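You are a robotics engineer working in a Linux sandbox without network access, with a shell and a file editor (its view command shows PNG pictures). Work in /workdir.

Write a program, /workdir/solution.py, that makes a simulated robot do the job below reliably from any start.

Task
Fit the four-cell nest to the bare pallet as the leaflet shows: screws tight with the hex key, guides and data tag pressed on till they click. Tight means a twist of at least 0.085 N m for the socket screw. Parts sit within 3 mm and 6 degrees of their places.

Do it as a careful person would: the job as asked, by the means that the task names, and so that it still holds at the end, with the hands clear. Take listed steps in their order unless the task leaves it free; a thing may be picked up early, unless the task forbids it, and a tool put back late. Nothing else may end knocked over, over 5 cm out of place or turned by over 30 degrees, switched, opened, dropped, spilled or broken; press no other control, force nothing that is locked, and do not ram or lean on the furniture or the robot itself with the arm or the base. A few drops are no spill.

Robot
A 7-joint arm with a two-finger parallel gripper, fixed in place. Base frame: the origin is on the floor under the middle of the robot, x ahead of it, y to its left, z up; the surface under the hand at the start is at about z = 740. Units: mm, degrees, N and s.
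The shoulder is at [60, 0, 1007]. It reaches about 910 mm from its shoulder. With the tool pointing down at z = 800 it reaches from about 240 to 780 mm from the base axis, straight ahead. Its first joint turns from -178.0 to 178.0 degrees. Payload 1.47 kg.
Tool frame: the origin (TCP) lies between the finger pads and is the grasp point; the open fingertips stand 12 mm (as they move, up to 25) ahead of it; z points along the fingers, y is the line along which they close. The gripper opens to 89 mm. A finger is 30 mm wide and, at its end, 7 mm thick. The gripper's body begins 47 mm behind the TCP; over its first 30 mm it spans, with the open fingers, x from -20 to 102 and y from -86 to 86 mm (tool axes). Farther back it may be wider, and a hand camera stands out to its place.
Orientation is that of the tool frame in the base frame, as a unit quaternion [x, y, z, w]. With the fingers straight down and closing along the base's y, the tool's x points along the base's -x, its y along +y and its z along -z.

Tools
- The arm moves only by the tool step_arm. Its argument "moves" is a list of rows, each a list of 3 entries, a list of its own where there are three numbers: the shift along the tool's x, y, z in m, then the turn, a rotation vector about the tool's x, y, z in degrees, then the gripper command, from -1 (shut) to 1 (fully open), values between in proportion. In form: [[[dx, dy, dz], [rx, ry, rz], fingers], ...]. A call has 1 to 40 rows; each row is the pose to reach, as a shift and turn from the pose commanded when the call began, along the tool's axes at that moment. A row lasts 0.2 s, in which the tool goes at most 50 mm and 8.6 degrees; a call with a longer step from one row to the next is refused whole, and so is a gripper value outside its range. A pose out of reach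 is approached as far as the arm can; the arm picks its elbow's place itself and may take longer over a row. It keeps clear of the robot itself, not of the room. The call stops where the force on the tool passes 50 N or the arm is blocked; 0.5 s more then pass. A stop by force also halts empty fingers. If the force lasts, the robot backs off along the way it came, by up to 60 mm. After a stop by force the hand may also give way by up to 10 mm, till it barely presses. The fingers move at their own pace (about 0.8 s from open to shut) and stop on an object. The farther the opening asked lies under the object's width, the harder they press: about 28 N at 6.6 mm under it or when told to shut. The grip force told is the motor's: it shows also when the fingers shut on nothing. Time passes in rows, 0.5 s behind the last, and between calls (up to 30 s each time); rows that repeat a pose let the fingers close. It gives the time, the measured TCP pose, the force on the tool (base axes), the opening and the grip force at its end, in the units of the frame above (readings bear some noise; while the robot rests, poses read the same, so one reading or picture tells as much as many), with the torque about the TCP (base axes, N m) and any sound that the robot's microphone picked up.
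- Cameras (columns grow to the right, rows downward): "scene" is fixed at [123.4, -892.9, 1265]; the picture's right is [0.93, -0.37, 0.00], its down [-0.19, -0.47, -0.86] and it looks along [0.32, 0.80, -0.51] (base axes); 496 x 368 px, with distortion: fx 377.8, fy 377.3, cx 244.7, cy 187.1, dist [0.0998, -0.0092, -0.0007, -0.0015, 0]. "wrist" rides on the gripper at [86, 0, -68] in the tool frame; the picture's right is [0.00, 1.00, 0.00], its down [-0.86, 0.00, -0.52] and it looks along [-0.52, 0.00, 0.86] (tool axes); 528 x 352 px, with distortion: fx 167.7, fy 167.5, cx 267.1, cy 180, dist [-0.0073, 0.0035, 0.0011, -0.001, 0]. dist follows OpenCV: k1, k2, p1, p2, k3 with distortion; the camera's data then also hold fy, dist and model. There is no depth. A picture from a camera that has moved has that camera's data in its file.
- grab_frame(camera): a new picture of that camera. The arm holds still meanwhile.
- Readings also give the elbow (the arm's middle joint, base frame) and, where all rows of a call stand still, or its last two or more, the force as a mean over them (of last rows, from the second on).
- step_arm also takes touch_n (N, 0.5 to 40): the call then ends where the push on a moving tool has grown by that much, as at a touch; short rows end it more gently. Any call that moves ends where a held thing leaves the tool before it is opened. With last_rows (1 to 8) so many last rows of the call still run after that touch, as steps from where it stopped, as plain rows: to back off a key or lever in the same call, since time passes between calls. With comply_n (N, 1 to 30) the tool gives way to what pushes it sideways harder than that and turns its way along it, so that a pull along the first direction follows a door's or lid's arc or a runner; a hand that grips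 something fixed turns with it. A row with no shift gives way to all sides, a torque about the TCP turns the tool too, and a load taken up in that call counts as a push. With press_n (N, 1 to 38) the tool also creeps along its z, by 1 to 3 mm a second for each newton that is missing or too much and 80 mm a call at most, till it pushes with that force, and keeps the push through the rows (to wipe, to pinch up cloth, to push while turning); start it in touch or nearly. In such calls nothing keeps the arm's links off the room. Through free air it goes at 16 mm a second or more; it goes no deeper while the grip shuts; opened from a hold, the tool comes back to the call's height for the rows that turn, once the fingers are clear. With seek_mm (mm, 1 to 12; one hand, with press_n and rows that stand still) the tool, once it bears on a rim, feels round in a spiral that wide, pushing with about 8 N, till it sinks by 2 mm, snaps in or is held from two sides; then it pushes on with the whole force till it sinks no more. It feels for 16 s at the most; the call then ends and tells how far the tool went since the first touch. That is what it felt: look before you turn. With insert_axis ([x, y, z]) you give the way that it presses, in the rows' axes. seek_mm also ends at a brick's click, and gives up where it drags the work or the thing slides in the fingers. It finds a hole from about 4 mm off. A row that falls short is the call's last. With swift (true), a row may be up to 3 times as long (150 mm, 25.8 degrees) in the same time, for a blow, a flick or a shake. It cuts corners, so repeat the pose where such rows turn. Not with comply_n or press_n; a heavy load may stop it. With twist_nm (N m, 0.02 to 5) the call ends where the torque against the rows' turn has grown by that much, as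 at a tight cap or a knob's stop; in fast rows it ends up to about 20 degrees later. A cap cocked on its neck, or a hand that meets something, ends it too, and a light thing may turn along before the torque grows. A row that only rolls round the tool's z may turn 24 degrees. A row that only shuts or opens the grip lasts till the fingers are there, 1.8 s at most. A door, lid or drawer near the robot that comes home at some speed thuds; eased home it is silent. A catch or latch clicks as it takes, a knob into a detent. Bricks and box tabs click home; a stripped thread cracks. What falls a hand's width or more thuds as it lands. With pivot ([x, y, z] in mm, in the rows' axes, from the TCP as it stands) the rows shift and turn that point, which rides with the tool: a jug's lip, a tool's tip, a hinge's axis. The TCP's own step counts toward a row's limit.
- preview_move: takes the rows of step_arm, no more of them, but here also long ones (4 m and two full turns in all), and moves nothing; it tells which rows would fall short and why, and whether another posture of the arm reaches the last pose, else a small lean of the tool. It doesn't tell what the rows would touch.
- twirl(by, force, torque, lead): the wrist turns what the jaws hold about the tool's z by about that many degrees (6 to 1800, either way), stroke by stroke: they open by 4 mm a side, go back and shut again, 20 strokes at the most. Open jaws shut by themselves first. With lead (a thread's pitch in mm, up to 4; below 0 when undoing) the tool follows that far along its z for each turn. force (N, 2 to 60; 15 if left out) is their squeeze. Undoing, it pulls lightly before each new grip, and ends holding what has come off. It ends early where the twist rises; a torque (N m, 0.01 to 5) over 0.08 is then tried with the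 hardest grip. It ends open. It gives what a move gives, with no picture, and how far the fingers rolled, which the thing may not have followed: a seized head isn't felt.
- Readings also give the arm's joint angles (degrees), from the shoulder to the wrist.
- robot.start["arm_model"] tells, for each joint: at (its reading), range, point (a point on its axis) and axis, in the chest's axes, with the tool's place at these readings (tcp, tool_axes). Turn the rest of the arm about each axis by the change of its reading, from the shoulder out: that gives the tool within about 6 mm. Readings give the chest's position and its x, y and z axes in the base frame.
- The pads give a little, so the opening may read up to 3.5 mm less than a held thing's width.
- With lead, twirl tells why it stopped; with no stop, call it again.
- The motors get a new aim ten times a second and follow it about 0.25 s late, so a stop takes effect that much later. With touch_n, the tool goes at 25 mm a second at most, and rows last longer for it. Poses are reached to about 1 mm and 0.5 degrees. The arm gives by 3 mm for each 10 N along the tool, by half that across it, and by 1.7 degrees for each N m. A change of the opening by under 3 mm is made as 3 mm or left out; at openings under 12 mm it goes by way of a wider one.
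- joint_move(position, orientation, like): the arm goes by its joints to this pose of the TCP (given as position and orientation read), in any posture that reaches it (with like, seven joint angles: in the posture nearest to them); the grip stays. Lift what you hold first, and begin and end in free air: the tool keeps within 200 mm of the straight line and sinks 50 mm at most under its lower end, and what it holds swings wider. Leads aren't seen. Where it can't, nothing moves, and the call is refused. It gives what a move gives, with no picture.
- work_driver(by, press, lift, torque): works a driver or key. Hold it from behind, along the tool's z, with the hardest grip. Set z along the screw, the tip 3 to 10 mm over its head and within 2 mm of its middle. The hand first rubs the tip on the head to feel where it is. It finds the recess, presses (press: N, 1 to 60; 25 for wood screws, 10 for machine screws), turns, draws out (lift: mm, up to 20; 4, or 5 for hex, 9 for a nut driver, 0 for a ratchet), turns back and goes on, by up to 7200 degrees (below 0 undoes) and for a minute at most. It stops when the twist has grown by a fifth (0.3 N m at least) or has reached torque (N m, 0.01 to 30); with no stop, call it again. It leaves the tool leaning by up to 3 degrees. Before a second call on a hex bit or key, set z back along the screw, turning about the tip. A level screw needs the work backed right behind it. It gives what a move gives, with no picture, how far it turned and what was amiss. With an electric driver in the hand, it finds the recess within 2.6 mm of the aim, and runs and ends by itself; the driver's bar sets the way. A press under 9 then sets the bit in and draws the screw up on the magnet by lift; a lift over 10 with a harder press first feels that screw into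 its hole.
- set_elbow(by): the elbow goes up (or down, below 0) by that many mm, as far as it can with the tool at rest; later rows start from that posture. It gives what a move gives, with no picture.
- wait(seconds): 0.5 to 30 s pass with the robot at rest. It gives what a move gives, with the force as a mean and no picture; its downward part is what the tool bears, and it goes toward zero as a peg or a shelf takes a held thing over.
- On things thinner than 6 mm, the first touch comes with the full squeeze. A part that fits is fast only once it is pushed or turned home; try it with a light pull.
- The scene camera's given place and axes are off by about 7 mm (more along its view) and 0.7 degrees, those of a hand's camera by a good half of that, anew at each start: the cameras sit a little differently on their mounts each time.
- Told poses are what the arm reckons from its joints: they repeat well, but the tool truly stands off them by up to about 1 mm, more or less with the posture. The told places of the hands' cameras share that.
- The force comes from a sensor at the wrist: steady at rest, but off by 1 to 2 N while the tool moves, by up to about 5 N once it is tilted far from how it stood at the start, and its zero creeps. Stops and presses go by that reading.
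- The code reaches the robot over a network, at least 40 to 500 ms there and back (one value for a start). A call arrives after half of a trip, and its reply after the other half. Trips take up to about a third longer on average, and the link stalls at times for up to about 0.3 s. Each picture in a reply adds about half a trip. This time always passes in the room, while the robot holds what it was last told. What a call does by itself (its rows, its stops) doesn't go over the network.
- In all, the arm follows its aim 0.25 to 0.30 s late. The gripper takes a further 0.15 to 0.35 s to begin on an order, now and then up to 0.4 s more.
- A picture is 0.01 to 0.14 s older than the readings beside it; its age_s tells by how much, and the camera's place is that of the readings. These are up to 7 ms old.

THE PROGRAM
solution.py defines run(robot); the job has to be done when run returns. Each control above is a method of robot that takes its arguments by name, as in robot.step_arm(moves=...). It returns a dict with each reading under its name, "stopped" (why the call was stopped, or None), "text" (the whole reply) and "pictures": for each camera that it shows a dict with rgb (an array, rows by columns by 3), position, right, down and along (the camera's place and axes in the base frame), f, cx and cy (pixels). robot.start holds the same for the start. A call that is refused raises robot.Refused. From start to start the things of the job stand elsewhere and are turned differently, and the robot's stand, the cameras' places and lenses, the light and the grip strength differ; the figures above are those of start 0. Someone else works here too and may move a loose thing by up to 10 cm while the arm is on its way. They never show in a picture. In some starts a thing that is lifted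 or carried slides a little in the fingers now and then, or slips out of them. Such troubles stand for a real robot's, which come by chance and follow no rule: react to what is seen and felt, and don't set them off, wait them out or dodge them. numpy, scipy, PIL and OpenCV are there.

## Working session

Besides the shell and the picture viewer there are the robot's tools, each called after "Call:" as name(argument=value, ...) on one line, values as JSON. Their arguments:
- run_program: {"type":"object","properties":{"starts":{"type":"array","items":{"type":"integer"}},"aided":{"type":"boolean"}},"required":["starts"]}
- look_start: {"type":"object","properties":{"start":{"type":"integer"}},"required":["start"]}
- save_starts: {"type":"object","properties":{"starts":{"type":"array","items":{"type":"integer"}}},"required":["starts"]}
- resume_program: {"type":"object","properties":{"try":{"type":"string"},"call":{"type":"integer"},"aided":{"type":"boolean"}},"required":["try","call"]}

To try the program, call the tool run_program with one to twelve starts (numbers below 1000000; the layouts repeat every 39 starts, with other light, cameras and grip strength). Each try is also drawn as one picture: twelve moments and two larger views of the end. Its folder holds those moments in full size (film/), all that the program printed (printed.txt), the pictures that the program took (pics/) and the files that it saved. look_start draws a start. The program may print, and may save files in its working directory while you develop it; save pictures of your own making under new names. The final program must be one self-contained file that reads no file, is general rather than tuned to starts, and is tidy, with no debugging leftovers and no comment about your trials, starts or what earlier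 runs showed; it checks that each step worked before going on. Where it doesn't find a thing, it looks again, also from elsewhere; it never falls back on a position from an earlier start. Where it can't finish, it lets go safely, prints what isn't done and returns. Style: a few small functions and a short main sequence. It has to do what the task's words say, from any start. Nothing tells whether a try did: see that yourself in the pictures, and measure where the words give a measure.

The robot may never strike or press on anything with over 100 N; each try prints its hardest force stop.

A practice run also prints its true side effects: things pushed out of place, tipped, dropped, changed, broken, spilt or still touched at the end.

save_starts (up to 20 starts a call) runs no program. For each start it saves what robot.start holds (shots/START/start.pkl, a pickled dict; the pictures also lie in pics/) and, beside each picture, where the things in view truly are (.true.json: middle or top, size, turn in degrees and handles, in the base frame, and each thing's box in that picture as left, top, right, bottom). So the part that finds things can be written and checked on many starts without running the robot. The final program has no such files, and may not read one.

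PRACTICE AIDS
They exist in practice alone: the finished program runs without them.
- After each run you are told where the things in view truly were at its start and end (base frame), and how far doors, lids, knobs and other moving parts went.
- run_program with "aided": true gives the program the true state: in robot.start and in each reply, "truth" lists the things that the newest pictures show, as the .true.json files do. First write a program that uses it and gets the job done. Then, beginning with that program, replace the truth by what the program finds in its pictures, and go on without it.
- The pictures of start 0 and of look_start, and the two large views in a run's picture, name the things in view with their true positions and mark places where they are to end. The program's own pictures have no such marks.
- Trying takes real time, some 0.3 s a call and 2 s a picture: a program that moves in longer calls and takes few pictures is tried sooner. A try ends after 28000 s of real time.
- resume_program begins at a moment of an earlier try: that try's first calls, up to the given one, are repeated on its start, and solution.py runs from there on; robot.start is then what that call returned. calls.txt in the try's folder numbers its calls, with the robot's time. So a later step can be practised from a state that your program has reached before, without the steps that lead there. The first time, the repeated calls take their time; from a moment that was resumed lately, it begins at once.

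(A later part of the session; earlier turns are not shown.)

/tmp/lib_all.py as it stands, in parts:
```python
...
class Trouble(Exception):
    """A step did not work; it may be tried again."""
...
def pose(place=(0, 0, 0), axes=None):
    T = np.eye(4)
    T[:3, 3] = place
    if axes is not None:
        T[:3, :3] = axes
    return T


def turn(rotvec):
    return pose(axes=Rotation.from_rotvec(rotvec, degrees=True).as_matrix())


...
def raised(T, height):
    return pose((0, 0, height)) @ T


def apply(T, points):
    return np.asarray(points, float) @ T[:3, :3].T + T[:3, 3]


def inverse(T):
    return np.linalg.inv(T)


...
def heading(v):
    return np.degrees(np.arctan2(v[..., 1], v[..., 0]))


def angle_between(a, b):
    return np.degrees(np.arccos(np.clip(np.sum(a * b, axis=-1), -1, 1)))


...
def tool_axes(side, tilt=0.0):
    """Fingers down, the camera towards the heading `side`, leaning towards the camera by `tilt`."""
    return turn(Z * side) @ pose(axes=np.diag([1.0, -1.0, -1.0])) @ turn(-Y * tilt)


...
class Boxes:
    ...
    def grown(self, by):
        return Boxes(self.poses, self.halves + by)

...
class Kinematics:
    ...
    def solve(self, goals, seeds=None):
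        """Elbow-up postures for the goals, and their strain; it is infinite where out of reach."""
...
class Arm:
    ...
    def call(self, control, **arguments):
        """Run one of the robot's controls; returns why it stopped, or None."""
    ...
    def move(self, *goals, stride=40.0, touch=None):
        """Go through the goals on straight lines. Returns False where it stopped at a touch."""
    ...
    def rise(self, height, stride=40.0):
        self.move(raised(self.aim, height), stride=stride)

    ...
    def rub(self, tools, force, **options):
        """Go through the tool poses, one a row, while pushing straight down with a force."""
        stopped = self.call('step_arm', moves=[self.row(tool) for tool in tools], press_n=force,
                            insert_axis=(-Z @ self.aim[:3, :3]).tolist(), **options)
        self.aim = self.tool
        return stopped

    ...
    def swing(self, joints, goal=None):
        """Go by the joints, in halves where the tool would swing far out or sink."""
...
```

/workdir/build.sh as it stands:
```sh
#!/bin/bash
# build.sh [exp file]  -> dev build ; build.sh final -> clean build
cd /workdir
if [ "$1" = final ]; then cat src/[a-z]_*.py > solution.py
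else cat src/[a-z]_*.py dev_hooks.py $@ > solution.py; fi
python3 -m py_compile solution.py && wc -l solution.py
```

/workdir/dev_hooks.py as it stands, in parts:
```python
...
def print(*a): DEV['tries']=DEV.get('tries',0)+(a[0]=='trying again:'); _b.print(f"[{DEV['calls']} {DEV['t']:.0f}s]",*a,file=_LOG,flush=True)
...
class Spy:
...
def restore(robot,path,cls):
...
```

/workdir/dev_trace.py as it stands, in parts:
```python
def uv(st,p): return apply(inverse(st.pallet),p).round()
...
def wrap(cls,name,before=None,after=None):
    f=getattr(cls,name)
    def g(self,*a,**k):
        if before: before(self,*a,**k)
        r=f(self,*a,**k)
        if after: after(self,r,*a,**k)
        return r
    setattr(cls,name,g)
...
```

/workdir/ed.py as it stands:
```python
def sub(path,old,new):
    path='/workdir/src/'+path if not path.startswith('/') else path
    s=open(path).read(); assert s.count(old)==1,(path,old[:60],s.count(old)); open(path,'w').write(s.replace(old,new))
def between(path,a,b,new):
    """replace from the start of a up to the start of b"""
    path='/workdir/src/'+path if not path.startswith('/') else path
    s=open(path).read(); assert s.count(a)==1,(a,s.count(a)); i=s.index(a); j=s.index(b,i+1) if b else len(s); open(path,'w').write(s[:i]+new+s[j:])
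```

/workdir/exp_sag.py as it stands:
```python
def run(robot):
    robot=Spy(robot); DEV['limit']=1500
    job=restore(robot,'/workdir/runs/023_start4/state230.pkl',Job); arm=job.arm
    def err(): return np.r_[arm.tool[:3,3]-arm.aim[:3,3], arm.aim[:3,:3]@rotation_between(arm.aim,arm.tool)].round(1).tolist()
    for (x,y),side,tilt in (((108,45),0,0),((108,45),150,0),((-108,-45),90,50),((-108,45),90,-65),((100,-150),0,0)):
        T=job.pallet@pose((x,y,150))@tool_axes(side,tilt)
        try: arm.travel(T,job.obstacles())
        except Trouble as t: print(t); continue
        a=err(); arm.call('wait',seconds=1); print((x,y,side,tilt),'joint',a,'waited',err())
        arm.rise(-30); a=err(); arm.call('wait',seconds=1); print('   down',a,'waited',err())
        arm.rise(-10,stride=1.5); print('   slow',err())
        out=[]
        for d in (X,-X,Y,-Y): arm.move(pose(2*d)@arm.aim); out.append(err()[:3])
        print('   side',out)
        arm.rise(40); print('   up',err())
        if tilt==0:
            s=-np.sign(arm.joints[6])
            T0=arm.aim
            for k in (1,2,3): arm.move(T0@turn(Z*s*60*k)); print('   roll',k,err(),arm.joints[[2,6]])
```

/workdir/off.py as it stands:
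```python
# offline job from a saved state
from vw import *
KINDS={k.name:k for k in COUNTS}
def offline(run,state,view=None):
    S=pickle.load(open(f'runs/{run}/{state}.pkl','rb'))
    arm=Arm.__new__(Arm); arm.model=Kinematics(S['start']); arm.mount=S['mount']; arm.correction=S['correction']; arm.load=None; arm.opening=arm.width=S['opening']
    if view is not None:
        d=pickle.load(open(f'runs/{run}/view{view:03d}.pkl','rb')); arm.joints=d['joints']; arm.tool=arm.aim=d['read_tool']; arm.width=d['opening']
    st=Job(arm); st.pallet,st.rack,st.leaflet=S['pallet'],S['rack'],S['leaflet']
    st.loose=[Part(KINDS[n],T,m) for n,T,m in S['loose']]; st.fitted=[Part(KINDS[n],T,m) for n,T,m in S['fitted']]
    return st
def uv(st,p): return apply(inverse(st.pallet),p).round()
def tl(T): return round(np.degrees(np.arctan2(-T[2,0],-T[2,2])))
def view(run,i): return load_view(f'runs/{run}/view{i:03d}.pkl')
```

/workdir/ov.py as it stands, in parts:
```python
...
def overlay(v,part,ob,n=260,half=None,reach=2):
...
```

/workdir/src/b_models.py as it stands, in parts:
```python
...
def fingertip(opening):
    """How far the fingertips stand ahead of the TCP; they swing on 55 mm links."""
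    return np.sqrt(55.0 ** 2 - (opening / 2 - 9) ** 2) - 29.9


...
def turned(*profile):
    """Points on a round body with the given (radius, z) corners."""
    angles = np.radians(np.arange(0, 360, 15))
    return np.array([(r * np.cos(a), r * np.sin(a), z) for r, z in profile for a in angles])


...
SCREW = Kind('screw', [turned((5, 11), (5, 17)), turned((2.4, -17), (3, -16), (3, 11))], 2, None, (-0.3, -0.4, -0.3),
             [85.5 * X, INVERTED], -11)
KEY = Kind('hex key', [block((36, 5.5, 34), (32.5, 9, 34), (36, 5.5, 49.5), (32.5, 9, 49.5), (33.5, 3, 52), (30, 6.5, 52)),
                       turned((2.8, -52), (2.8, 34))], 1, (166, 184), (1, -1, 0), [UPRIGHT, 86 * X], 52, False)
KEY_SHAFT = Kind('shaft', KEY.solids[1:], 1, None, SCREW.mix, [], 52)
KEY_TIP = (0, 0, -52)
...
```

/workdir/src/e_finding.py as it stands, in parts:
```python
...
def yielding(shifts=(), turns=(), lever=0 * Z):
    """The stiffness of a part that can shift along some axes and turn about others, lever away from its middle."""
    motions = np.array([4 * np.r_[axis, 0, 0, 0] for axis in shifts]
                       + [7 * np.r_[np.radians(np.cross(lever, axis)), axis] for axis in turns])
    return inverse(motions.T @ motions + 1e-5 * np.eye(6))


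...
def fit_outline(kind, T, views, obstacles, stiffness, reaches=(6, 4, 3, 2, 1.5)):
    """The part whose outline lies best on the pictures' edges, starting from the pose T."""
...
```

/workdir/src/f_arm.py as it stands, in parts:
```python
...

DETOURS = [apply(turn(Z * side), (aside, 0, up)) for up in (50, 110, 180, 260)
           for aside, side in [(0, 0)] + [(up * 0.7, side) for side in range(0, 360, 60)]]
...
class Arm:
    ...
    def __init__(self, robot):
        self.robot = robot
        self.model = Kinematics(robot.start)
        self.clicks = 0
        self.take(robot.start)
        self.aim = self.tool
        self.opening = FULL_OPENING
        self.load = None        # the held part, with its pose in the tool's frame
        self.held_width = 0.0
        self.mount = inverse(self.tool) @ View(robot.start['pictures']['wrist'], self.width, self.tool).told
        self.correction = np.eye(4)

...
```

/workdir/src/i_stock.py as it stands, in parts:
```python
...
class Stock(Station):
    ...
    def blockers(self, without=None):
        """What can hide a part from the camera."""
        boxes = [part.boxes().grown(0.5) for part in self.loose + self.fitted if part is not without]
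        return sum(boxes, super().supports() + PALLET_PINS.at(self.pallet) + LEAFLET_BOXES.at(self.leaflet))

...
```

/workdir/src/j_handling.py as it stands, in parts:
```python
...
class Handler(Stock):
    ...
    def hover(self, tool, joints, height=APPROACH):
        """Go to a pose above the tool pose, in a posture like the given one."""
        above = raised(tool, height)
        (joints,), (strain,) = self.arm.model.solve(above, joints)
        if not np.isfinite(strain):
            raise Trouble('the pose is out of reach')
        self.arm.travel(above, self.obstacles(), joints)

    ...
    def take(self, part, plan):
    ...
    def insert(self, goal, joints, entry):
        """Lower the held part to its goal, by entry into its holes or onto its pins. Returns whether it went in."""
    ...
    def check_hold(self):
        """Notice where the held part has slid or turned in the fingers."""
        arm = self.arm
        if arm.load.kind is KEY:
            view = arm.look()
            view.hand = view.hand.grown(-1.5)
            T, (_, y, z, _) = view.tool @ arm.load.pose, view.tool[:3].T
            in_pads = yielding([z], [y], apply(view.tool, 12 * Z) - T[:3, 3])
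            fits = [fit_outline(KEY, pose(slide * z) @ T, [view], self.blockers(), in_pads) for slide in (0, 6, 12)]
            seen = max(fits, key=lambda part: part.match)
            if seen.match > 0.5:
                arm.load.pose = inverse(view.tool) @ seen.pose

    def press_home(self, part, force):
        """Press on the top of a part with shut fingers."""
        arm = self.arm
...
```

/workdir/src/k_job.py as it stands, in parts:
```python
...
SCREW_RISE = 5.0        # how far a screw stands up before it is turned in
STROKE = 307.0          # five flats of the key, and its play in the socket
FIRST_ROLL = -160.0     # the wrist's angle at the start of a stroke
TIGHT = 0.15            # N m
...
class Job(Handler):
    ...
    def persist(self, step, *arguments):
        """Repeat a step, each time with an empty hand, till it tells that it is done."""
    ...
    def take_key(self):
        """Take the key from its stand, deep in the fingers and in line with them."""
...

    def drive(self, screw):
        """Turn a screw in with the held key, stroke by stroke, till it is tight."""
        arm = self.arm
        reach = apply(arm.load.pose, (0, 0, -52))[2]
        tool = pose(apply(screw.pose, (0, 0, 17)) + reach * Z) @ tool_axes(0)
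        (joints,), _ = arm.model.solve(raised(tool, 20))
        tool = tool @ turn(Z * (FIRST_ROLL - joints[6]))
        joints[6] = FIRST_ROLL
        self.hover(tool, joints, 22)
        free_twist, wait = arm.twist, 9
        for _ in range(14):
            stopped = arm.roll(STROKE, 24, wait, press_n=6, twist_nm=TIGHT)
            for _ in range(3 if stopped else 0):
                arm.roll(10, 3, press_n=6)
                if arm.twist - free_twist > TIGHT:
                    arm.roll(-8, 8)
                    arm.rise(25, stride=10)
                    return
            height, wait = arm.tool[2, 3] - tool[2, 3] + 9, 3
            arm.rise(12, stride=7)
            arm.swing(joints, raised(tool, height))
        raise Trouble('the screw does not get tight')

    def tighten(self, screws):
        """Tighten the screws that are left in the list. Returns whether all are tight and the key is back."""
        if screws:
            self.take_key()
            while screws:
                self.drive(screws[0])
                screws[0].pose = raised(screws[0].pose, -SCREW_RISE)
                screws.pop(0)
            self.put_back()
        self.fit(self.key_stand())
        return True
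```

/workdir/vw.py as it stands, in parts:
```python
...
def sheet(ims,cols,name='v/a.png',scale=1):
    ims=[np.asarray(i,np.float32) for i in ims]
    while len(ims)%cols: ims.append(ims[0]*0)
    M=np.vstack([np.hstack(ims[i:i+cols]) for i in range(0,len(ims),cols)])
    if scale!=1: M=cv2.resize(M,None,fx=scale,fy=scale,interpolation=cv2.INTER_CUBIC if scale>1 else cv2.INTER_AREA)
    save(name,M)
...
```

```bash
cd /workdir && cat > /tmp/e1.py <<'EOF'
from ed import *
sub('b_models.py',"turned((2.8, -52), (2.8, 34))]","turned((2.0, -52), (2.6, -51), (2.6, 34))]")
sub('f_arm.py',"""        self.aim = self.tool
        return stopped

    def look""","""        if stopped or 'seek_mm' in options:
            self.aim = self.tool
        else:
            self.aim = raised(tools[-1], self.tool[2, 3] - GIVE * force - tools[-1][2, 3])
        return stopped

    def look""")
sub('f_arm.py',"DETOURS = ","GIVE = 0.3      # mm by which the arm gives to each newton along the tool\nDETOURS = ")
EOF
python3 /tmp/e1.py; ./build.sh final; cat lib.py | head -30; ls runs/024_start4 runs/025_start4 | head -40
cat > /tmp/t.py <<'EOF'
import sys; sys.path.insert(0,'/workdir')
from off import *
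from ov import overlay
st=offline('023_start4','state230')
nom=inverse(pose((0,0,21+fingertip(18)))@tool_axes(0))
ims=[]
for run,idx in (('024_start4',(3,4,5)),):
  for i in idx:
    v=view(run,i); v.hand=v.hand.grown(-1.5)
    T,(_,y,z,_)=v.tool@nom,v.tool[:3].T
    ip=yielding([z],[y],apply(v.tool,12*Z)-T[:3,3])
    fits=[fit_outline(KEY,pose(s*z)@T,[v],st.blockers(),ip) for s in (0,6,12)]
    f=max(fits,key=lambda p:p.match)
    print(i,[ (apply(inverse(v.tool)@f.pose,KEY_TIP).round(1),round(f.match,2)) for f in fits], apply(nom,KEY_TIP))
    ims.append(overlay(v,f,st.blockers(),500))
sheet(ims,3)
EOF
python3 /tmp/t.py
```

```text
1833 solution.py
import glob
exec(compile(''.join(open(f).read() for f in sorted(glob.glob('/workdir/src/[a-y]_*.py'))),'/tmp/lib_all.py','exec'))
open('/tmp/lib_all.py','w').write(''.join(open(f).read() for f in sorted(glob.glob('/workdir/src/[a-y]_*.py'))))
import pickle, json, time
np.set_printoptions(precision=2,suppress=True,linewidth=170)
def save(n,rgb): cv2.imwrite(n,np.clip(rgb,0,255).astype(np.uint8)[...,::-1])

def load_view(path,mount=None,correction=None):
    d=pickle.load(open(path,'rb'))
    v=View.__new__(View); v.rgb=d['rgb'].astype(np.float32); v.told=v.camera=d['told']; v.focal=d['focal']; v.centre=d['centre']; v.distortion=d['distortion']; v.opening=d['opening']; v.images={}; v.smooth=cv2.GaussianBlur(v.rgb,(0,0),0.55)
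    v.read_tool=d['read_tool']; v.truth=d['truth']; v.path=path; v.call=d['call']
    return v.locate(d['mount'] if mount is None else mount, d['correction'] if correction is None else correction)
def load_run(run):
    S=pickle.load(open(f'{run}/state.pkl','rb'))
    V=[load_view(p,S['mount'],S['correction']) for p in sorted(glob.glob(f'{run}/view*.pkl'))]
    return S,V
runs/024_start4:
calls.txt
film
film.png
log.txt
pics
printed.txt
solution.py
view000.pkl
view001.pkl
view002.pkl
view003.pkl
view004.pkl
view005.pkl

runs/025_start4:
calls.txt
film
film.png
log.txt
pics
printed.txt
solution.py
3 [(array([-1.6,  0. , 99.3]), np.float64(0.72)), (array([-1.7,  0. , 99.3]), np.float64(0.73)), (array([-1.7,  0. , 99.2]), np.float64(0.72))] [ 0.   0.  98.1]
4 [(array([-1.,  0., 99.]), np.float64(0.67)), (array([-1.,  0., 99.]), np.float64(0.67)), (array([-1.,  0., 99.]), np.float64(0.67))] [ 0.   0.  98.1]
5 [(array([-0.7,  0. , 98.5]), np.float64(0.65)), (array([-0.7,  0. , 98.4]), np.float64(0.66)), (array([-0.7,  0. , 98.4]), np.float64(0.66))] [ 0.   0.  98.1]
```

View /workdir/v/a.png

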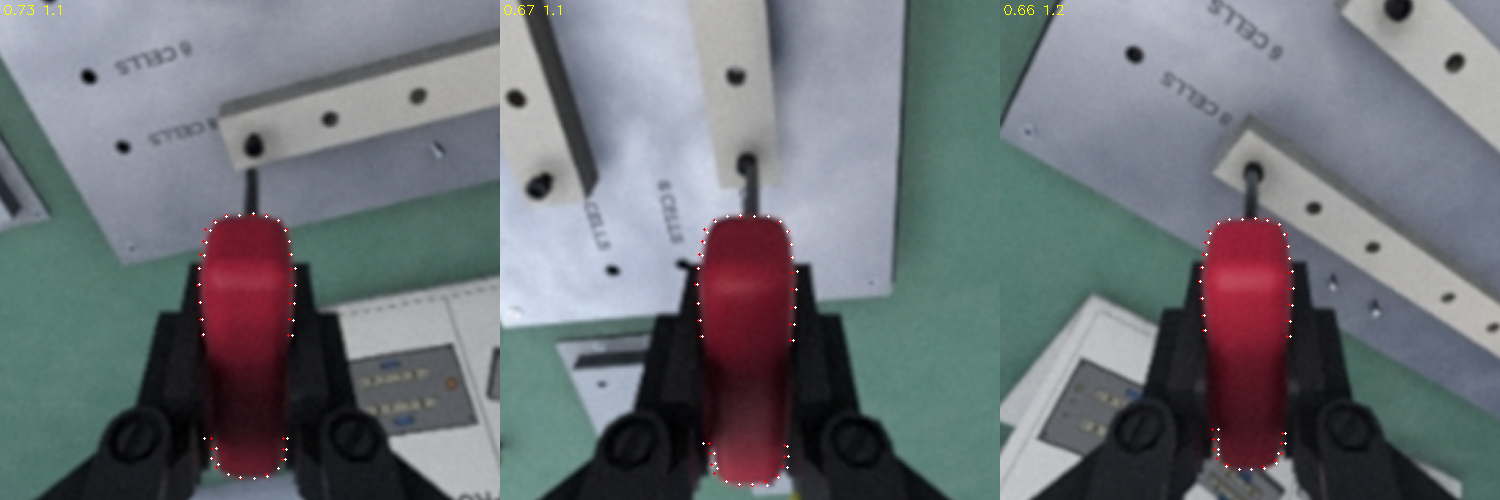

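```bash
cd /workdir && cat > /tmp/e1.py <<'EOF'
from ed import *
between('k_job.py',"    def drive(self, screw):","    def tighten(",'''    def drive(self, screw):
        """Turn a screw in with the held key, stroke by stroke, till it is tight."""
        arm = self.arm
        head = apply(screw.pose, (0, 0, 17))

        def tool_for(tip, spin):
            return pose(tip) @ turn(Z * spin) @ pose(np.negative(KEY_TIP)) @ inverse(arm.load.pose)

        (joints,), _ = arm.model.solve(tool_for(head + 25 * Z, 0))
        first_spin, joints[6] = joints[6] - FIRST_ROLL, FIRST_ROLL
        self.hover(tool_for(head, first_spin), joints, 25)
        self.check_hold()
        free_twist, tip, lowest, aims = arm.twist, head + 4 * Z, np.inf, itertools.cycle(SOCKET_AIMS)
        aim = next(aims)
        for _ in range(STROKES):
            tip[:2] = head[:2] + aim[:2]
            arm.swing(joints, tool_for(tip, first_spin))
            stopped = arm.rub([tool_for(tip, first_spin - spin) for spin in STROKE], 4, twist_nm=TIGHT)
            if stopped and self.is_tight(free_twist):
                screw.pose = raised(screw.pose, -SCREW_RISE)
                return
            height = apply(arm.tool @ arm.load.pose, KEY_TIP)[2]
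            if height > lowest - 0.3:
                aim = next(aims)
            tip[2], lowest = height + 8, min(lowest, height)
            arm.rise(10, stride=6)
        raise Trouble('the screw does not get tight')

    def is_tight(self, free_twist):
        """Turn the key on slowly and read the twist; from a tight screw it is eased and drawn out."""
        arm = self.arm
        for _ in range(3):
            arm.rub([arm.aim @ turn(Z * spin) for spin in (3, 6, 9, 9)], 4)
            if arm.twist - free_twist > TIGHT:
                arm.move(arm.aim @ turn(-Z * min(70 * (arm.twist - free_twist), 30)))
                arm.rise(25, stride=10)
                return True
        return False

''')
sub('k_job.py',"""                self.drive(screws[0])
                screws[0].pose = raised(screws[0].pose, -SCREW_RISE)
""","""                self.drive(screws[0])
""")
sub('k_job.py',"STROKE = 307.0          # five flats of the key, and its play in the socket\n","""STROKE = np.r_[0, 0, np.linspace(0, 307, 38)]       # five flats of the key, and its play in the socket
STROKES = 26
SOCKET_AIMS = [apply(turn(Z * side), (reach, 0, 0)) for reach, sides in
               ((0, [0]), (1.2, [0, 120, 240, 60, 180, 300]), (0, [0]), (2.2, range(30, 360, 45))) for side in sides]
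""")
sub('j_handling.py',"""            if seen.match > 0.5:
                arm.load.pose = inverse(view.tool) @ seen.pose
""","""            if seen.match > 0.5:
                held = inverse(view.tool) @ seen.pose
                aside, _, slide = apply(held, KEY_TIP) - apply(arm.load.pose, KEY_TIP)
                arm.load.pose = held if abs(aside) > 2 else pose(slide * Z) @ arm.load.pose
""")
s=open('dev_trace.py').read()
s+='''
def _rub(s,r,tools,force,**k):
    if s.load is not None and s.load.kind is KEY and 'drive' in DEV: print('    rub',len(tools),'aim',(apply(tools[0]@s.load.pose,KEY_TIP)-DEV['drive']).round(1),'end',(apply(s.tool@s.load.pose,KEY_TIP)-DEV['drive']).round(1),s.force,s.twist,'j7',s.joints[6],bool(r))
wrap(Arm,'rub',None,_rub)
wrap(Job,'drive',lambda s,p:(DEV.update(drive=apply(p.pose,(0,0,17))),print('=== DRIVE',uv(s,p.place))),lambda s,r,p:(DEV.pop('drive'),print('   tight')))
'''
open('dev_trace.py','w').write(s)
open('exp_drive.py','w').write('''
def run(robot):
    robot=Spy(robot); DEV['limit']=1500
    job=restore(robot,'/workdir/runs/023_start4/state230.pkl',Job)
    try: job.persist(job.tighten, [part for part in job.fitted if part.kind is SCREW])
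    except Watchdog: pass
''')
EOF
python3 /tmp/e1.py; ./build.sh dev_trace.py exp_drive.py
```

```text
1954 solution.py
```

Call:
resume_program(try="023_start4", call=230, aided=true)

```text
start 4: the program ran to its end; ended at 1464 s after 226 calls; force stops 0; side effects: none; picture: runs/026_start4/film.png
truly, at the start (base frame, mm): nest rail middle [106.0, 660.0, 751.0], turned 46.0 degrees; stop post middle [396.0, 172.0, 756.0], turned 43.0 degrees; stop post middle [389.0, 212.0, 756.0], turned -145.0 degrees; nest rail middle [37.0, 747.0, 751.0], turned 27.0 degrees; stop post middle [432.0, 114.0, 756.0], turned -80.0 degrees; stop post middle [470.0, 87.0, 756.0], turned 43.0 degrees; coding peg middle [711.0, 198.0, 759.0], turned 126.0 degrees; side guide middle [142.0, 460.0, 749.0], turned 0.0 degrees; socket screw middle [455.0, 140.0, 744.0], turned -138.0 degrees; socket screw middle [459.0, 240.0, 746.0], turned 59.0 degrees; side guide middle [299.0, 273.0, 749.0], turned 71.0 degrees; socket screw middle [551.0, 192.0, 748.0], turned 43.0 degrees; socket screw middle [754.0, 379.0, 744.0], turned -67.0 degrees; data tag middle [52.0, 501.0, 748.0], turned 146.0 degrees; bare pallet middle [344.0, 493.0, 761.0], turned -45.0 degrees
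truly, at the end (base frame, mm): nest rail middle [376.0, 525.0, 781.0], turned -45.0 degrees; stop post middle [396.0, 172.0, 756.0], turned 43.0 degrees; stop post middle [389.0, 212.0, 756.0], turned -145.0 degrees; nest rail middle [313.0, 461.0, 781.0], turned -45.0 degrees; stop post middle [432.0, 114.0, 756.0], turned -80.0 degrees; stop post middle [470.0, 87.0, 756.0], turned 43.0 degrees; coding peg middle [711.0, 198.0, 759.0], turned 126.0 degrees; side guide middle [142.0, 460.0, 749.0], turned 0.0 degrees; socket screw middle [389.0, 385.0, 781.0], turned 110.0 degrees; side guide middle [299.0, 273.0, 749.0], turned 71.0 degrees; data tag middle [52.0, 501.0, 748.0], turned 146.0 degrees; hex key middle [642.0, 239.0, 796.0], turned 45.0 degrees; prismatic cell middle [877.0, 17.0, 793.0], turned -45.0 degrees; bridge busbar middle [793.0, -76.0, 750.0], turned -49.0 degrees; bare pallet middle [344.0, 493.0, 761.0], turned -45.0 degrees; bridge busbar middle [853.0, -136.0, 750.0], turned -46.0 degrees
```

```bash
cd /workdir; cat runs/026_start4/log.txt | cut -c1-170 | head -90
```

```text
[234 410s]     near 0 [-0.1 -0.2  0. ] m0.74
[234 410s] take hex key [390.  30.  26.] m0.74 cost 0.0 w 18 33 tilts -1 0 to [390.  30.  26.] view 2
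[238 417s]     near 2 [ 0.1 -0.1  0. ] m0.80
[240 421s]     felt None
[242 424s]    width 17.7
[242 424s] === DRIVE [108.  45.  16.]
[245 428s]     key tip in tool [ 0.   0.  98.6]
[245 428s]     hold hex key true-est [-0.61 -0.53 -0.09] tilt 1 0.2 yaw -151.0 -151.4 ('in tool', array([ 0.8, -0.2,  0.1]))
[247 438s]     rub 40 aim [0. 0. 4.] end [-0.4  0.2 -4.9] [ 0.1 -1.   2.6] -0.01 j7 133.0 False
[250 454s]     rub 40 aim [0.  0.  3.1] end [-0.2  1.2 -4.8] [0.2 1.1 2.9] 0.01 j7 133.5 False
[253 472s]     rub 40 aim [1.2 0.  3.2] end [-0.1  1.5 -4.8] [-2.2  0.6  2.6] 0.02 j7 132.9 False
[256 489s]     rub 40 aim [-0.6  1.   3.2] end [-0.3  2.1 -2.8] [1.3 0.1 3.4] 0.01 j7 133.3 False
[259 505s]     rub 40 aim [-0.6 -1.   5.2] end [-0.1  2.2 -5.6] [0.5 3.3 1.5] 0.02 j7 133.1 False
[262 521s]     rub 40 aim [-0.6 -1.   2.4] end [-0.  -1.1 -2.6] [ 0.1 -1.1  3.3] 0.01 j7 133.8 False
[265 538s]     rub 40 aim [0.6 1.  5.4] end [ 1.1  0.9 -3.3] [ 0.1 -1.9  3.9] 0.0 j7 133.9 False
[268 554s]     rub 40 aim [-1.2  0.   4.7] end [-0.9 -0.3 -3.8] [ 0.4 -1.9  3.4] 0.01 j7 133.7 False
[271 570s]     rub 40 aim [ 0.6 -1.   4.2] end [ 0.2  2.1 -4.5] [-0.6  1.7  3. ] 0.01 j7 132.9 False
[274 586s]     rub 40 aim [0.  0.  3.5] end [ 0.6 -0.2 -4.1] [ 0.5 -2.1  3. ] 0.01 j7 133.2 False
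[277 603s]     rub 40 aim [1.9 1.1 3.9] end [ 2.5  0.3 -4.8] [ 0.4 -1.6  3.8] 0.01 j7 133.8 False
[280 619s]     rub 40 aim [0.6 2.1 3.2] end [ 0.1  1.4 -6.2] [-0.5 -2.1  3.3] 0.01 j7 133.3 False
[283 635s]     rub 40 aim [0.6 2.1 1.8] end [-0.   1.6 -7.5] [-0.2 -1.9  0. ] 0.01 j7 133.2 False
[286 652s]     rub 40 aim [0.6 2.1 0.5] end [-0.3  1.5 -6.1] [-0.5 -2.8  2.5] -0.01 j7 133.5 False
[289 668s]     rub 40 aim [-1.1  1.9  1.9] end [ 0.1  1.6 -9. ] [ 1.3 -1.8  4.4] 0.02 j7 133.4 False
[292 684s]     rub 40 aim [-1.1  1.9 -1. ] end [-0.1  1.9 -9. ] [ 1.3 -1.8  4.1] 0.02 j7 133.3 False
[295 700s]     rub 40 aim [-2.1  0.6 -1. ] end [-0.2  1.7 -9.1] [ 2.6 -0.4  4.2] 0.02 j7 133.7 False
[298 717s]     rub 40 aim [-1.9 -1.1 -1.1] end [-0.5  1.9 -9.3] [2.2 2.3 3.4] 0.04 j7 133.3 False
[301 733s]     rub 40 aim [-0.6 -2.1 -1.3] end [ 0.5 -3.6 -5.8] [ 0.1 -0.7  3.9] 0.0 j7 133.2 False
[304 750s]     rub 40 aim [ 1.1 -1.9  2.2] end [ -0.    1.4 -10. ] [-0.9  2.   3.1] 0.01 j7 132.5 False
[307 766s]     rub 40 aim [ 1.1 -1.9 -2. ] end [  1.9  -3.9 -12. ] [ 1.2 -4.1  1.1] 0.01 j7 132.7 False
[310 782s]     rub 40 aim [ 1.1 -1.9 -4. ] end [  0.3   3.  -11.1] [-0.6  3.2  3.4] 0.01 j7 132.3 False
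[313 798s]     rub 40 aim [ 2.1 -0.6 -3.1] end [  3.4  -1.4 -14.2] [ 2.4 -2.2  3.5] 0.01 j7 132.5 False
[316 814s]     rub 40 aim [ 2.1 -0.6 -6.2] end [ 0.  -0.9 -8.8] [-1.8 -2.   3.6] 0.0 j7 132.5 False
[319 830s]      step_arm {'press_n': 4} [453.6, 447.3, 891.9] F [0.9, -1.6, 1.3] w 17.7 ['stopped in row 38: the torque grew by the amount asked']
[319 830s]     rub 40 aim [ 0.   0.  -0.8] end [  0.8  -0.5 -10.1] [ 0.9 -1.6  1.3] 0.01 j7 108.1 True
[320 832s]     rub 4 aim [  0.8  -0.5 -10.1] end [  0.4  -0.8 -10.1] [-0.1 -1.8  4.2] 0.21 j7 116.3 False
[322 834s]    tight
[322 834s] === DRIVE [-108.   45.   16.]
[324 840s]     key tip in tool [ 0.   0.  95.7]
[324 840s]     hold hex key true-est [-0.14  0.88 -0.21] tilt 1 0.1 yaw -132.0 -132.1 ('in tool', array([-0.6,  0.7,  0.2]))
[326 850s]     rub 40 aim [0. 0. 4.] end [ 0.  -1.1 -3.5] [ 0.7 -2.8  1.4] 0.01 j7 132.7 False
[329 866s]     rub 40 aim [0.  0.  4.5] end [-0.4  1.4 -4.7] [-0.9  1.   4.6] 0.01 j7 132.4 False
[332 883s]     rub 40 aim [0.  0.  3.3] end [ 0.5  0.7 -1.5] [ 1.  -0.4  3.3] 0.02 j7 132.7 False
[335 900s]     rub 40 aim [1.2 0.  6.5] end [ 1.2  0.3 -1.9] [ 0.  -1.2  3.4] 0.0 j7 132.8 False
[338 916s]     rub 40 aim [-0.6  1.   6.1] end [-0.2  1.8 -2.6] [ 0.7 -1.1  4. ] 0.0 j7 132.6 False
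[341 932s]     rub 40 aim [-0.6 -1.   5.4] end [-0.8 -0.5 -3.1] [ 0.  -1.2  4.1] 0.01 j7 132.4 False
[344 948s]     rub 40 aim [0.6 1.  4.9] end [ 0.5  1.3 -3.6] [ 0.5 -1.4  3.9] 0.0 j7 132.6 False
[347 965s]     rub 40 aim [-1.2  0.   4.4] end [-0.8  1.  -4.1] [ 0.4 -1.1  3.7] 0.0 j7 132.7 False
[350 981s]     rub 40 aim [ 0.6 -1.   3.9] end [ 0.2 -0.1 -4.7] [ 0.3 -1.4  3.8] 0.0 j7 132.4 False
[353 997s]     rub 40 aim [0.  0.  3.3] end [ 0.2  0.4 -5.1] [ 0.1 -1.   2.4] 0.01 j7 132.5 False
[356 1014s]     rub 40 aim [0.  0.  2.9] end [ 0.   0.4 -5.5] [ 0.9 -1.2  3.6] 0.01 j7 132.7 False
[359 1030s]     rub 40 aim [0.  0.  2.5] end [ 0.1  0.2 -5.9] [ 0.4 -1.   3.9] 0.0 j7 132.5 False
[362 1047s]     rub 40 aim [0.  0.  2.1] end [ 0.4 -0.1 -6.2] [ 1.  -0.9  3.9] 0.0 j7 132.4 False
[365 1063s]     rub 40 aim [1.9 1.1 1.8] end [ 2.5  1.7 -6.4] [ 0.3 -0.7  3.5] 0.0 j7 132.4 False
[368 1079s]     rub 40 aim [0.6 2.1 1.6] end [ 0.6  2.6 -6.3] [ 0.7 -0.2  2.8] 0.0 j7 132.4 False
[371 1095s]      step_arm {'press_n': 4} [299.1, 602.4, 889.9] F [0.4, -0.6, 1.2] w 17.7 ['stopped in row 39: the torque grew by the amount asked']
[371 1095s]     rub 40 aim [-1.1  1.9  1.7] end [-1.3  2.  -9.1] [ 0.4 -0.6  1.2] 0.0 j7 115.5 True
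[372 1097s]     rub 4 aim [-1.3  2.  -9.1] end [-1.1  2.2 -9.2] [ 0.2 -2.1  4. ] 0.24 j7 123.5 False
[374 1099s]    tight
[374 1099s] === DRIVE [108. -45.  16.]
[376 1106s]     key tip in tool [ 2.7  0.  94.1]
[376 1106s]     hold hex key true-est [0.52 0.28 0.05] tilt 1 1.7 yaw -151.0 -150.9 ('in tool', array([-0.6, -0. , -0. ]))
[378 1115s]     rub 40 aim [0. 0. 4.] end [-0.7 -0.4 -2.7] [ 0.5 -0.3  0.8] 0.0 j7 142.5 False
[381 1132s]     rub 40 aim [0.  0.  5.3] end [-0.4 -0.  -4.8] [ 0.5 -0.6  1.7] 0.01 j7 142.9 False
[384 1148s]     rub 40 aim [0.  0.  3.2] end [-0.3  0.  -5.6] [ 0.4 -1.5  3.6] 0.0 j7 143.5 False
[387 1165s]     rub 40 aim [0.  0.  2.4] end [-0.3  0.2 -6.1] [-0.1 -1.1  3.5] 0.0 j7 142.6 False
[390 1181s]     rub 40 aim [0.  0.  1.9] end [-0.6  0.1 -4.3] [ 0.7 -0.4  1.3] -0.01 j7 143.4 False
[393 1198s]     rub 40 aim [1.2 0.  3.7] end [ 0.   0.1 -7.5] [-2.5 -1.9  3.6] 0.0 j7 142.3 False
[396 1214s]     rub 40 aim [1.2 0.  0.5] end [-0.   0.3 -8.2] [-3.1 -2.   4. ] 0.01 j7 142.8 False
[399 1230s]     rub 40 aim [ 1.2  0.  -0.2] end [-0.1  0.3 -8.7] [-2.1 -1.5  3.4] 0.0 j7 142.0 False
[402 1245s]      step_arm {'press_n': 4} [390.7, 383.9, 889.0] F [-0.4, -0.3, 0.9] w 17.7 ['stopped in row 31: the torque grew by the amount asked']
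[402 1245s]     rub 40 aim [ 1.2  0.  -0.7] end [-0.   0.4 -8.5] [-0.4 -0.3  0.9] -0.02 j7 56.9 True
[403 1247s]     rub 4 aim [-0.1  0.3 -8.5] end [ 0.1  0.3 -8.7] [-1.3 -2.6  4.6] 0.23 j7 65.9 False
[405 1249s]    tight
[405 1249s] === DRIVE [-108.  -45.   16.]
[407 1254s]     key tip in tool [ 2.7  0.  94.6]
[407 1254s]     hold hex key true-est [-0.41 -0.09 -0.17] tilt 0 0.3 yaw -130.0 -130.1 ('in tool', array([0.3, 0.3, 0.2]))
[409 1264s]     rub 40 aim [0. 0. 4.] end [-0.1  0.1 -2. ] [-0.6 -1.   3.7] -0.01 j7 138.5 False
[412 1280s]     rub 40 aim [0. 0. 6.] end [-0.5  0.3 -5.5] [-0.7 -1.1  3.3] -0.01 j7 137.3 False
[415 1296s]     rub 40 aim [0.  0.  2.5] end [-0.1  0.4 -5.9] [-0.7 -0.9  3.4] -0.01 j7 137.8 False
[418 1313s]     rub 40 aim [0.  0.  2.1] end [-0.2  0.3 -6.4] [-0.6 -0.9  2.2] 0.0 j7 137.9 False
[421 1329s]     rub 40 aim [0.  0.  1.6] end [ 0.1  0.2 -4.3] [-0.7  0.1  3.4] -0.02 j7 138.0 False
[424 1346s]     rub 40 aim [1.2 0.  3.7] end [-0.1  0.2 -6.5] [-1.9  0.7  1.3] -0.01 j7 136.6 False
[427 1362s]     rub 40 aim [-0.6  1.   1.5] end [-0.4  0.4 -7.5] [-0.1 -1.5  3.8] 0.0 j7 137.3 False
[430 1378s]     rub 40 aim [-0.6  1.   0.5] end [-0.2  0.6 -5.6] [ 0.2 -1.6  3.7] 0.0 j7 137.9 False
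[433 1394s]     rub 40 aim [-0.6 -1.   2.4] end [-0.6  0.5 -7.4] [-0.7  1.7  1.7] -0.01 j7 138.4 False
[436 1411s]     rub 40 aim [0.6 1.  0.6] end [-0.2  0.7 -8.8] [-2.1 -1.6  3.2] 0.0 j7 137.2 False
[439 1427s]     rub 40 aim [ 0.6  1.  -0.8] end [-0.1  0.7 -9.2] [-1.7 -2.3  3.6] 0.0 j7 137.3 False
[442 1442s]      step_arm {'press_n': 4} [236.8, 537.4, 888.3] F [-0.6, -1.1, 0.7] w 17.7 ['stopped in row 35: the torque grew by the amount asked']
[442 1442s]     rub 40 aim [ 0.6  1.  -1.2] end [-0.4  0.6 -9.7] [-0.6 -1.1  0.7] -0.01 j7 86.7 True
[443 1444s]     rub 4 aim [-0.5  0.5 -9.7] end [-0.4  0.7 -9.7] [-0.6 -2.5  4.4] 0.19 j7 94.6 False
```

```bash
cd /workdir && cat > exp_drive2.py <<'EOF'

def run(robot):
    robot=Spy(robot); DEV['limit']=1500
    job=restore(robot,'/workdir/runs/023_start4/state230.pkl',Job); arm=job.arm
    job.take_key()
    nominal=arm.load.pose.copy()
    def vis():
        view = arm.look(); view.hand = view.hand.grown(-1.5)
        T, (_, y, z, _) = view.tool @ nominal, view.tool[:3].T
        in_pads = yielding([z], [y], apply(view.tool, 12 * Z) - T[:3, 3])
        seen = fit_outline(KEY, T, [view], job.blockers(), in_pads)
        print('   VIS',view.index,apply(inverse(view.tool)@seen.pose,KEY_TIP).round(1),round(seen.match,2))
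    for n,screw in enumerate([p for p in job.fitted if p.kind is SCREW]):
        head=apply(screw.pose,(0,0,17)); print('=== screw',n)
        def tool_at(tip,yaw): return pose(tip)@turn(Z*yaw)@pose((0,0,52))@inverse(nominal)
        (joints,),_=arm.model.solve(tool_at(head+20*Z,0)); yaw=joints[6]+160; joints[6]=-160
        job.hover(tool_at(head,yaw),joints,22); vis()
        tip=lambda:(apply(arm.tool@nominal,KEY_TIP)-head).round(1)
        def show(tag): print(tag,tip(),arm.force,arm.twist,'yaw',round(heading(arm.tool[:3,0])),'lean',round(angle_between(arm.tool[:3,2],-Z),1),arm.joints)
        def roll(by,step,wait,**k):
            rows=[[[0,0,0],[0,0,float(a)],-1] for a in np.r_[[0]*wait,np.linspace(0,by,int(by/step)+2)[1:]]]
            aim=arm.aim@turn(Z*by); r=arm.call('step_arm',moves=rows,**k); arm.aim=raised(aim,arm.tool[2,3]-1.8-aim[2,3]); return r
        def driver(by):
            r=robot.work_driver(by=by,press=10,lift=5,torque=0.2); arm.take(r); arm.aim=arm.tool; show('driver')
        h=4
        if n==1:
            arm.swing(joints,tool_at(head+5*Z,yaw)); driver(360); arm.rise(10); vis(); h=2
        for k in range(2 if n==0 else 0 if n==1 else 8):
            arm.swing(joints,tool_at(head+h*Z,yaw)); show('hover')
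            if n==0:
                roll(0,1,4,press_n=6); show('  down')
                for _ in range(6): roll(307/6,24,0,press_n=6); show('  part')
            else:
                r=roll(307,24,3,press_n=6,twist_nm=0.15); show('  end')
                if r: break
            h=tip()[2]+8
            arm.rise(10,stride=6); vis()
        if n==1: continue
        if n>0 and r:
            arm.aim=arm.tool; job.is_tight(0); vis(); continue
        if n>0:
            arm.swing(joints,tool_at(head+h*Z,yaw)); driver(1800); arm.rise(15); vis()
EOF
./build.sh dev_trace.py exp_drive2.py
```

```text
1990 solution.py
```

Call:
resume_program(try="023_start4", call=230, aided=true)

```text
start 4: the program ran to its end; ended at 787 s after 116 calls; force stops 0; side effects: pa key is still touched; picture: runs/027_start4/film.png
truly, at the start (base frame, mm): nest rail middle [106.0, 660.0, 751.0], turned 46.0 degrees; stop post middle [396.0, 172.0, 756.0], turned 43.0 degrees; stop post middle [389.0, 212.0, 756.0], turned -145.0 degrees; nest rail middle [37.0, 747.0, 751.0], turned 27.0 degrees; stop post middle [432.0, 114.0, 756.0], turned -80.0 degrees; stop post middle [470.0, 87.0, 756.0], turned 43.0 degrees; coding peg middle [711.0, 198.0, 759.0], turned 126.0 degrees; side guide middle [142.0, 460.0, 749.0], turned 0.0 degrees; socket screw middle [455.0, 140.0, 744.0], turned -138.0 degrees; socket screw middle [459.0, 240.0, 746.0], turned 59.0 degrees; side guide middle [299.0, 273.0, 749.0], turned 71.0 degrees; socket screw middle [551.0, 192.0, 748.0], turned 43.0 degrees; socket screw middle [754.0, 379.0, 744.0], turned -67.0 degrees; data tag middle [52.0, 501.0, 748.0], turned 146.0 degrees; bare pallet middle [344.0, 493.0, 761.0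], turned -45.0 degrees
truly, at the end (base frame, mm): nest rail middle [376.0, 525.0, 781.0], turned -45.0 degrees; stop post middle [396.0, 172.0, 756.0], turned 43.0 degrees; stop post middle [389.0, 212.0, 756.0], turned -145.0 degrees; nest rail middle [312.0, 461.0, 781.0], turned -45.0 degrees; stop post middle [432.0, 114.0, 756.0], turned -80.0 degrees; stop post middle [470.0, 87.0, 756.0], turned 43.0 degrees; coding peg middle [711.0, 198.0, 759.0], turned 126.0 degrees; side guide middle [142.0, 460.0, 749.0], turned 0.0 degrees; socket screw middle [300.0, 601.0, 785.0], turned 164.0 degrees; socket screw middle [389.0, 385.0, 781.0], turned 133.0 degrees; side guide middle [299.0, 273.0, 749.0], turned 71.0 degrees; socket screw middle [236.0, 537.0, 786.0], turned -121.0 degrees; socket screw middle [453.0, 448.0, 785.0], turned -135.0 degrees; data tag middle [52.0, 501.0, 748.0], turned 146.0 degrees; hex key middle [227.0, 527.0, 859.0], turned 139.0 degrees; bare pallet middle [344.0, 493.0, 761.0], turned -45.0 degrees
```

```bash
cd /workdir; cat runs/027_start4/log.txt | cut -c1-260 | head -120
```

```text
[234 409s]     near 0 [-0.3 -0.2 -0. ] m0.77
[234 409s] take hex key [390.  30.  26.] m0.77 cost 0.0 w 18 33 tilts -1 0 to [390.  30.  26.] view 2
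[238 415s]     near 2 [ 0.1 -0.1  0. ] m0.81
[240 420s]     felt None
[242 422s]    width 18.0
[242 422s] === screw 0
[245 427s]    VIS 3 [-0.9  0.  99.1] 0.72
[246 428s] hover [ 0.5 -0.1  5. ] [ 0.9 -1.3 -0.1] 0.02 yaw -151 lean 0.2 [  46.7   27.     2.5   90.8   -1.3   62.  -159.1]
[247 429s]   down [ 0.1  0.9 -0.5] [-1.  -2.8  6.4] 0.0 yaw -151 lean 0.1 [  46.6   27.5    2.6   90.9   -1.3   61.5 -159. ]
[248 431s]   part [ 0.2  0.7 -0.6] [-0.5 -1.9  4.4] 0.0 yaw 158 lean 0.2 [  51.8   27.7   -3.9   90.7    2.2   61.8 -110.2]
[249 432s]   part [ 0.3  0.4 -0.8] [-1.1 -2.9  5.9] 0.0 yaw 107 lean 0.2 [ 57.2  28.1 -10.6  90.7   5.8  61.9 -61.4]
[250 433s]   part [ 0.   0.4 -0.9] [-0.9 -2.6  5. ] 0.01 yaw 55 lean 0.3 [ 62.7  28.8 -17.5  90.4   9.6  62.5 -12.4]
[251 434s]   part [-0.7  0.6 -1.3] [-1.  -2.3  5.5] 0.01 yaw 4 lean 0.3 [ 68.3  29.9 -24.6  90.4  13.7  62.9  36.3]
[252 436s]   part [-0.6  0.8 -1.5] [-1.3 -1.6  5.3] 0.01 yaw -47 lean 0.1 [ 74.2  31.2 -32.1  90.7  18.   63.2  84.5]
[253 437s]   part [-0.3  0.9 -1.7] [-0.6 -1.3  4.6] 0.0 yaw -98 lean 0.3 [ 79.5  33.6 -39.7  90.1  23.4  64.8 132.5]
[255 438s]    VIS 4 [-1.  0. 99.] 0.71
[256 445s] hover [ 0.4 -0.   6.4] [ 0.4 -1.2 -0.2] 0.0 yaw -151 lean 0.1 [  45.    27.3    4.6   90.2   -2.4   62.7 -158.7]
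[257 446s]   down [ 1.3  1.1 -1.4] [ 0.8 -1.4  4.9] 0.01 yaw -151 lean 0.3 [  44.9   27.7    4.7   91.    -2.6   61.3 -158.5]
[258 448s]   part [ 1.  -0.  -1.6] [ 0.5 -2.   5.1] 0.01 yaw 158 lean 0.4 [  50.5   27.5   -2.1   91.1    0.6   61.2 -109.3]
[259 449s]   part [ 0.2 -0.9 -1.8] [-0.8 -3.7  5.5] 0.01 yaw 107 lean 0.5 [ 55.8  28.2  -8.8  90.3   4.5  62.3 -60.6]
[260 450s]   part [-0.8 -0.6 -2. ] [-1.6 -2.7  5.7] 0.01 yaw 55 lean 0.3 [ 61.4  28.5 -15.7  90.7   8.2  62.2 -11.7]
[261 451s]   part [-1.5  0.4 -2.1] [-2.1 -2.5  4.3] 0.0 yaw 4 lean 0.3 [ 66.9  29.4 -22.7  90.7  12.6  62.6  36.9]
[262 453s]   part [-1.3  1.6 -2.2] [-1.9 -1.8  5.4] 0.0 yaw -47 lean 0.5 [ 72.5  31.  -30.   90.5  17.2  63.2  85.1]
[263 454s]   part [-0.   1.6 -2.2] [-0.8 -0.3  4.8] 0.01 yaw -98 lean 0.2 [ 78.2  33.3 -37.8  89.9  22.   64.5 133.6]
[265 455s]    VIS 5 [ 0.6  0.  98.6] 0.69
[265 455s] === screw 1
[269 465s]    VIS 6 [ 0.5  0.  98.6] 0.7
[271 524s]      work_driver {'by': 360, 'torque': 0.2} [299.9, 599.2, 902.5] F [0.5, -1.4, -0.2] w 17.7 ['turned: 131.0']
[271 524s] driver [-0.8  0.3  1.1] [ 0.5 -1.4 -0.2] 0.01 yaw -82 lean 1.0 [ 91.9  42.9 -36.4  74.   26.   70.4 136.5]
[273 525s]    VIS 7 [ 0.   0.  98.5] 0.73
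[273 525s] === screw 2
[276 533s]    VIS 8 [ 0.   0.  98.5] 0.75
[277 534s] hover [-0.1  0.4  3.9] [ 0.3 -1.2  0.1] 0.02 yaw -151 lean 0.2 [  48.3   10.5    1.1  114.6   -0.1   54.9 -159.9]
[278 538s]   end [-0.3  1.7 -4.7] [-0.5 -0.5  4. ] 0.01 yaw -98 lean 0.5 [ 66.8  11.8 -18.4 115.2   5.   53.5 143.4]
[280 540s]    VIS 9 [ 0.2  0.  98.5] 0.68
[281 546s] hover [-0.1  0.2  3.7] [ 0.6 -1.4  0. ] 0.01 yaw -151 lean 0.1 [  44.6   10.7    5.   114.4   -1.1   55.  -159.3]
[282 551s]   end [-0.3  1.7 -5.5] [-0.8 -0.7  5.2] 0.02 yaw -98 lean 0.3 [ 64.2  11.9 -15.6 114.9   4.3  53.7 144. ]
[284 552s]    VIS 10 [ 0.1  0.  98.5] 0.69
[285 559s] hover [ 0.3 -0.3  2.4] [ 0.5 -1.1 -0.1] 0.01 yaw -151 lean 0.2 [  46.4   10.6    3.2  114.7   -0.9   54.6 -159.2]
[286 563s]   end [-0.   1.6 -6.2] [-0.5 -0.6  5.3] 0.02 yaw -98 lean 0.1 [ 65.9  12.  -17.4 115.1   4.6  53.5 144. ]
[288 564s]    VIS 11 [ 0.3  0.  98.5] 0.7
[289 571s] hover [-0.1 -0.1  1.2] [ 0.4 -1.5  0. ] 0.01 yaw -151 lean 0.2 [  47.1   10.9    2.4  114.5   -0.5   54.9 -159.5]
[290 576s]   end [-0.   1.6 -7.1] [-0.8 -1.2  5.7] 0.01 yaw -98 lean 0.4 [ 66.6  12.3 -18.2 114.9   5.1  53.7 143.6]
[292 577s]    VIS 12 [ 0.2  0.  98.5] 0.69
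[293 584s] hover [-0.1 -0.3  1.1] [ 0.4 -1.7 -0.1] 0.02 yaw -151 lean 0.3 [  43.1   11.     6.6  114.4   -1.5   55.  -158.9]
[294 588s]   end [-0.1  1.4 -7.9] [-0.6 -1.2  5.5] 0.02 yaw -98 lean 0.5 [ 63.5  11.8 -15.  115.6   4.3  52.9 144.1]
[296 589s]    VIS 13 [ 0.1  0.  98.5] 0.69
[297 596s] hover [0.4 0.1 0.1] [ 0.7 -1.5  0. ] 0.01 yaw -151 lean 0.1 [  45.6   10.8    4.   114.9   -1.    54.3 -159.1]
[298 600s]   end [-0.2  1.6 -8.7] [-0.5 -0.8  5.2] 0.02 yaw -98 lean 0.5 [ 65.6  12.  -17.2 115.5   5.   52.9 143.5]
[300 602s]    VIS 14 [ 0.1  0.  98.4] 0.69
[301 608s] hover [ 0.1 -0.  -0.6] [ 0.6 -1.3  0.1] 0.01 yaw -151 lean 0.2 [  46.8   11.     2.7  114.7   -0.7   54.5 -159.5]
[302 612s]      step_arm {'press_n': 6} [388.6, 384.4, 892.1] F [0.8, -1.3, 1.0] w 18.0 ['stopped in row 14: the torque grew by the amount asked']
[302 612s]   end [-0.8  0.7 -9.3] [ 0.8 -1.3  1. ] 0.01 yaw -15 lean 0.3 [ 60.3  11.6 -11.5 115.7   3.2  52.8  62.2]
[307 618s]    VIS 15 [  1.7  -0.  105.1] 0.54
[307 618s] === screw 3
[310 624s]    VIS 16 [  5.1  -0.  118. ] 0.67
[311 625s] hover [-0.   0.3  5.7] [ 1.  -2.   2.6] 0.02 yaw -128 lean 0.3 [  67.5   21.1    5.    99.6   -2.1   59.1 -158.5]
[312 629s]   end [1.3 1.8 5.5] [ 2.  -0.8  6.3] 0.02 yaw -75 lean 0.3 [ 96.9  24.  -29.4  99.   13.2  60.2 138.5]
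[314 630s]    VIS 17 [  5.   -0.  117.9] 0.64
[315 637s] hover [ 0.6 -0.2 13.2] [ 0.7 -1.6  0.2] 0.01 yaw -128 lean 0.1 [  66.8   21.     5.8   98.4   -2.4   60.9 -158.4]
[316 641s]   end [2.  1.5 5.3] [ 1.6 -0.6  5.8] 0.03 yaw -76 lean 0.3 [ 96.3  23.8 -28.8  99.   12.8  60.1 139. ]
[318 642s]    VIS 18 [  5.8   0.  117.8] 0.69
[319 649s] hover [-0.2 -0.2 12.9] [ 0.7 -1.4  0.1] 0.01 yaw -128 lean 0.0 [  68.6   20.8    3.7   98.7   -1.5   60.6 -158.9]
[320 654s]   end [1.9 1.3 5.2] [ 2.1 -0.7  5. ] 0.02 yaw -76 lean 0.3 [ 97.9  24.4 -30.7  98.6  13.7  60.7 138.4]
[322 655s]    VIS 19 [  6.2   0.  117.6] 0.71
[323 662s] hover [ 0.2  0.5 13.2] [ 0.6 -1.4  0.1] 0.01 yaw -128 lean 0.1 [  68.7   21.     3.6   98.4   -1.5   60.8 -159. ]
[324 666s]   end [2.2 1.8 5. ] [ 1.5 -1.4  6.4] 0.03 yaw -75 lean 0.4 [ 98.   24.3 -30.8  98.9  13.8  60.4 138.1]
[326 667s]    VIS 20 [  6.4   0.  117.5] 0.69
[327 674s] hover [ 0.4 -0.4 13.5] [ 0.6 -1.3  0.1] 0.0 yaw -128 lean 0.2 [  66.8   21.     5.7   98.4   -2.2   60.9 -158.4]
[328 678s]   end [2.6 2.2 4.8] [ 1.9 -0.2  5.6] 0.04 yaw -75 lean 0.6 [ 96.5  23.7 -28.9  99.4  12.8  59.7 138.7]
[330 679s]    VIS 21 [  7.    0.  117.2] 0.71
[331 686s] hover [ 0.3  0.3 13.1] [ 0.4 -1.4  0.1] 0.0 yaw -128 lean 0.1 [  67.4   21.1    5.2   98.4   -2.2   60.8 -158.5]
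[332 690s]   end [2.7 2.2 4.7] [ 1.8 -0.7  5.6] 0.02 yaw -75 lean 0.6 [ 97.   23.9 -29.5  99.3  13.1  59.7 138.4]
[334 691s]    VIS 22 [  6.7  -0.  117.1] 0.67
[335 698s] hover [-0.5  0.4 13.5] [ 0.9 -1.3  0.2] 0.01 yaw -128 lean 0.0 [  69.2   20.9    3.    98.6   -1.2   60.7 -159.2]
[336 703s]   end [2.3 2.2 4.7] [ 1.6 -0.5  5.7] 0.03 yaw -75 lean 0.5 [ 98.7  24.4 -31.5  99.1  14.2  60.1 137.9]
[338 704s]    VIS 23 [  6.8  -0.  117.2] 0.7
[339 710s] hover [-0.1  0.2 13.3] [ 0.6 -1.5  0.1] 0.01 yaw -128 lean 0.1 [  67.    21.     5.5   98.4   -2.1   60.8 -158.4]
[340 715s]   end [2.  1.5 4.7] [ 1.6 -0.5  5.9] 0.05 yaw -76 lean 0.3 [ 96.7  24.1 -29.2  98.9  13.   60.2 138.9]
[342 716s]    VIS 24 [  7.3   0.  117. ] 0.71
[344 786s]      work_driver {'by': 1800, 'torque': 0.2} [227.7, 526.2, 906.5] F [0.5, -2.0, 1.2] w 18.0 ['turned: 0.0', 'stopped: the bit has found no recess']
[344 786s] driver [ -0.7 -17.8   5.7] [ 0.5 -2.   1.2] 0.03 yaw 139 lean 6.3 [ 68.6  21.    6.9  99.5  -9.3  62.8 -59.1]
[346 786s]    VIS 25 [-16.6   0.  106.8] 0.42
```

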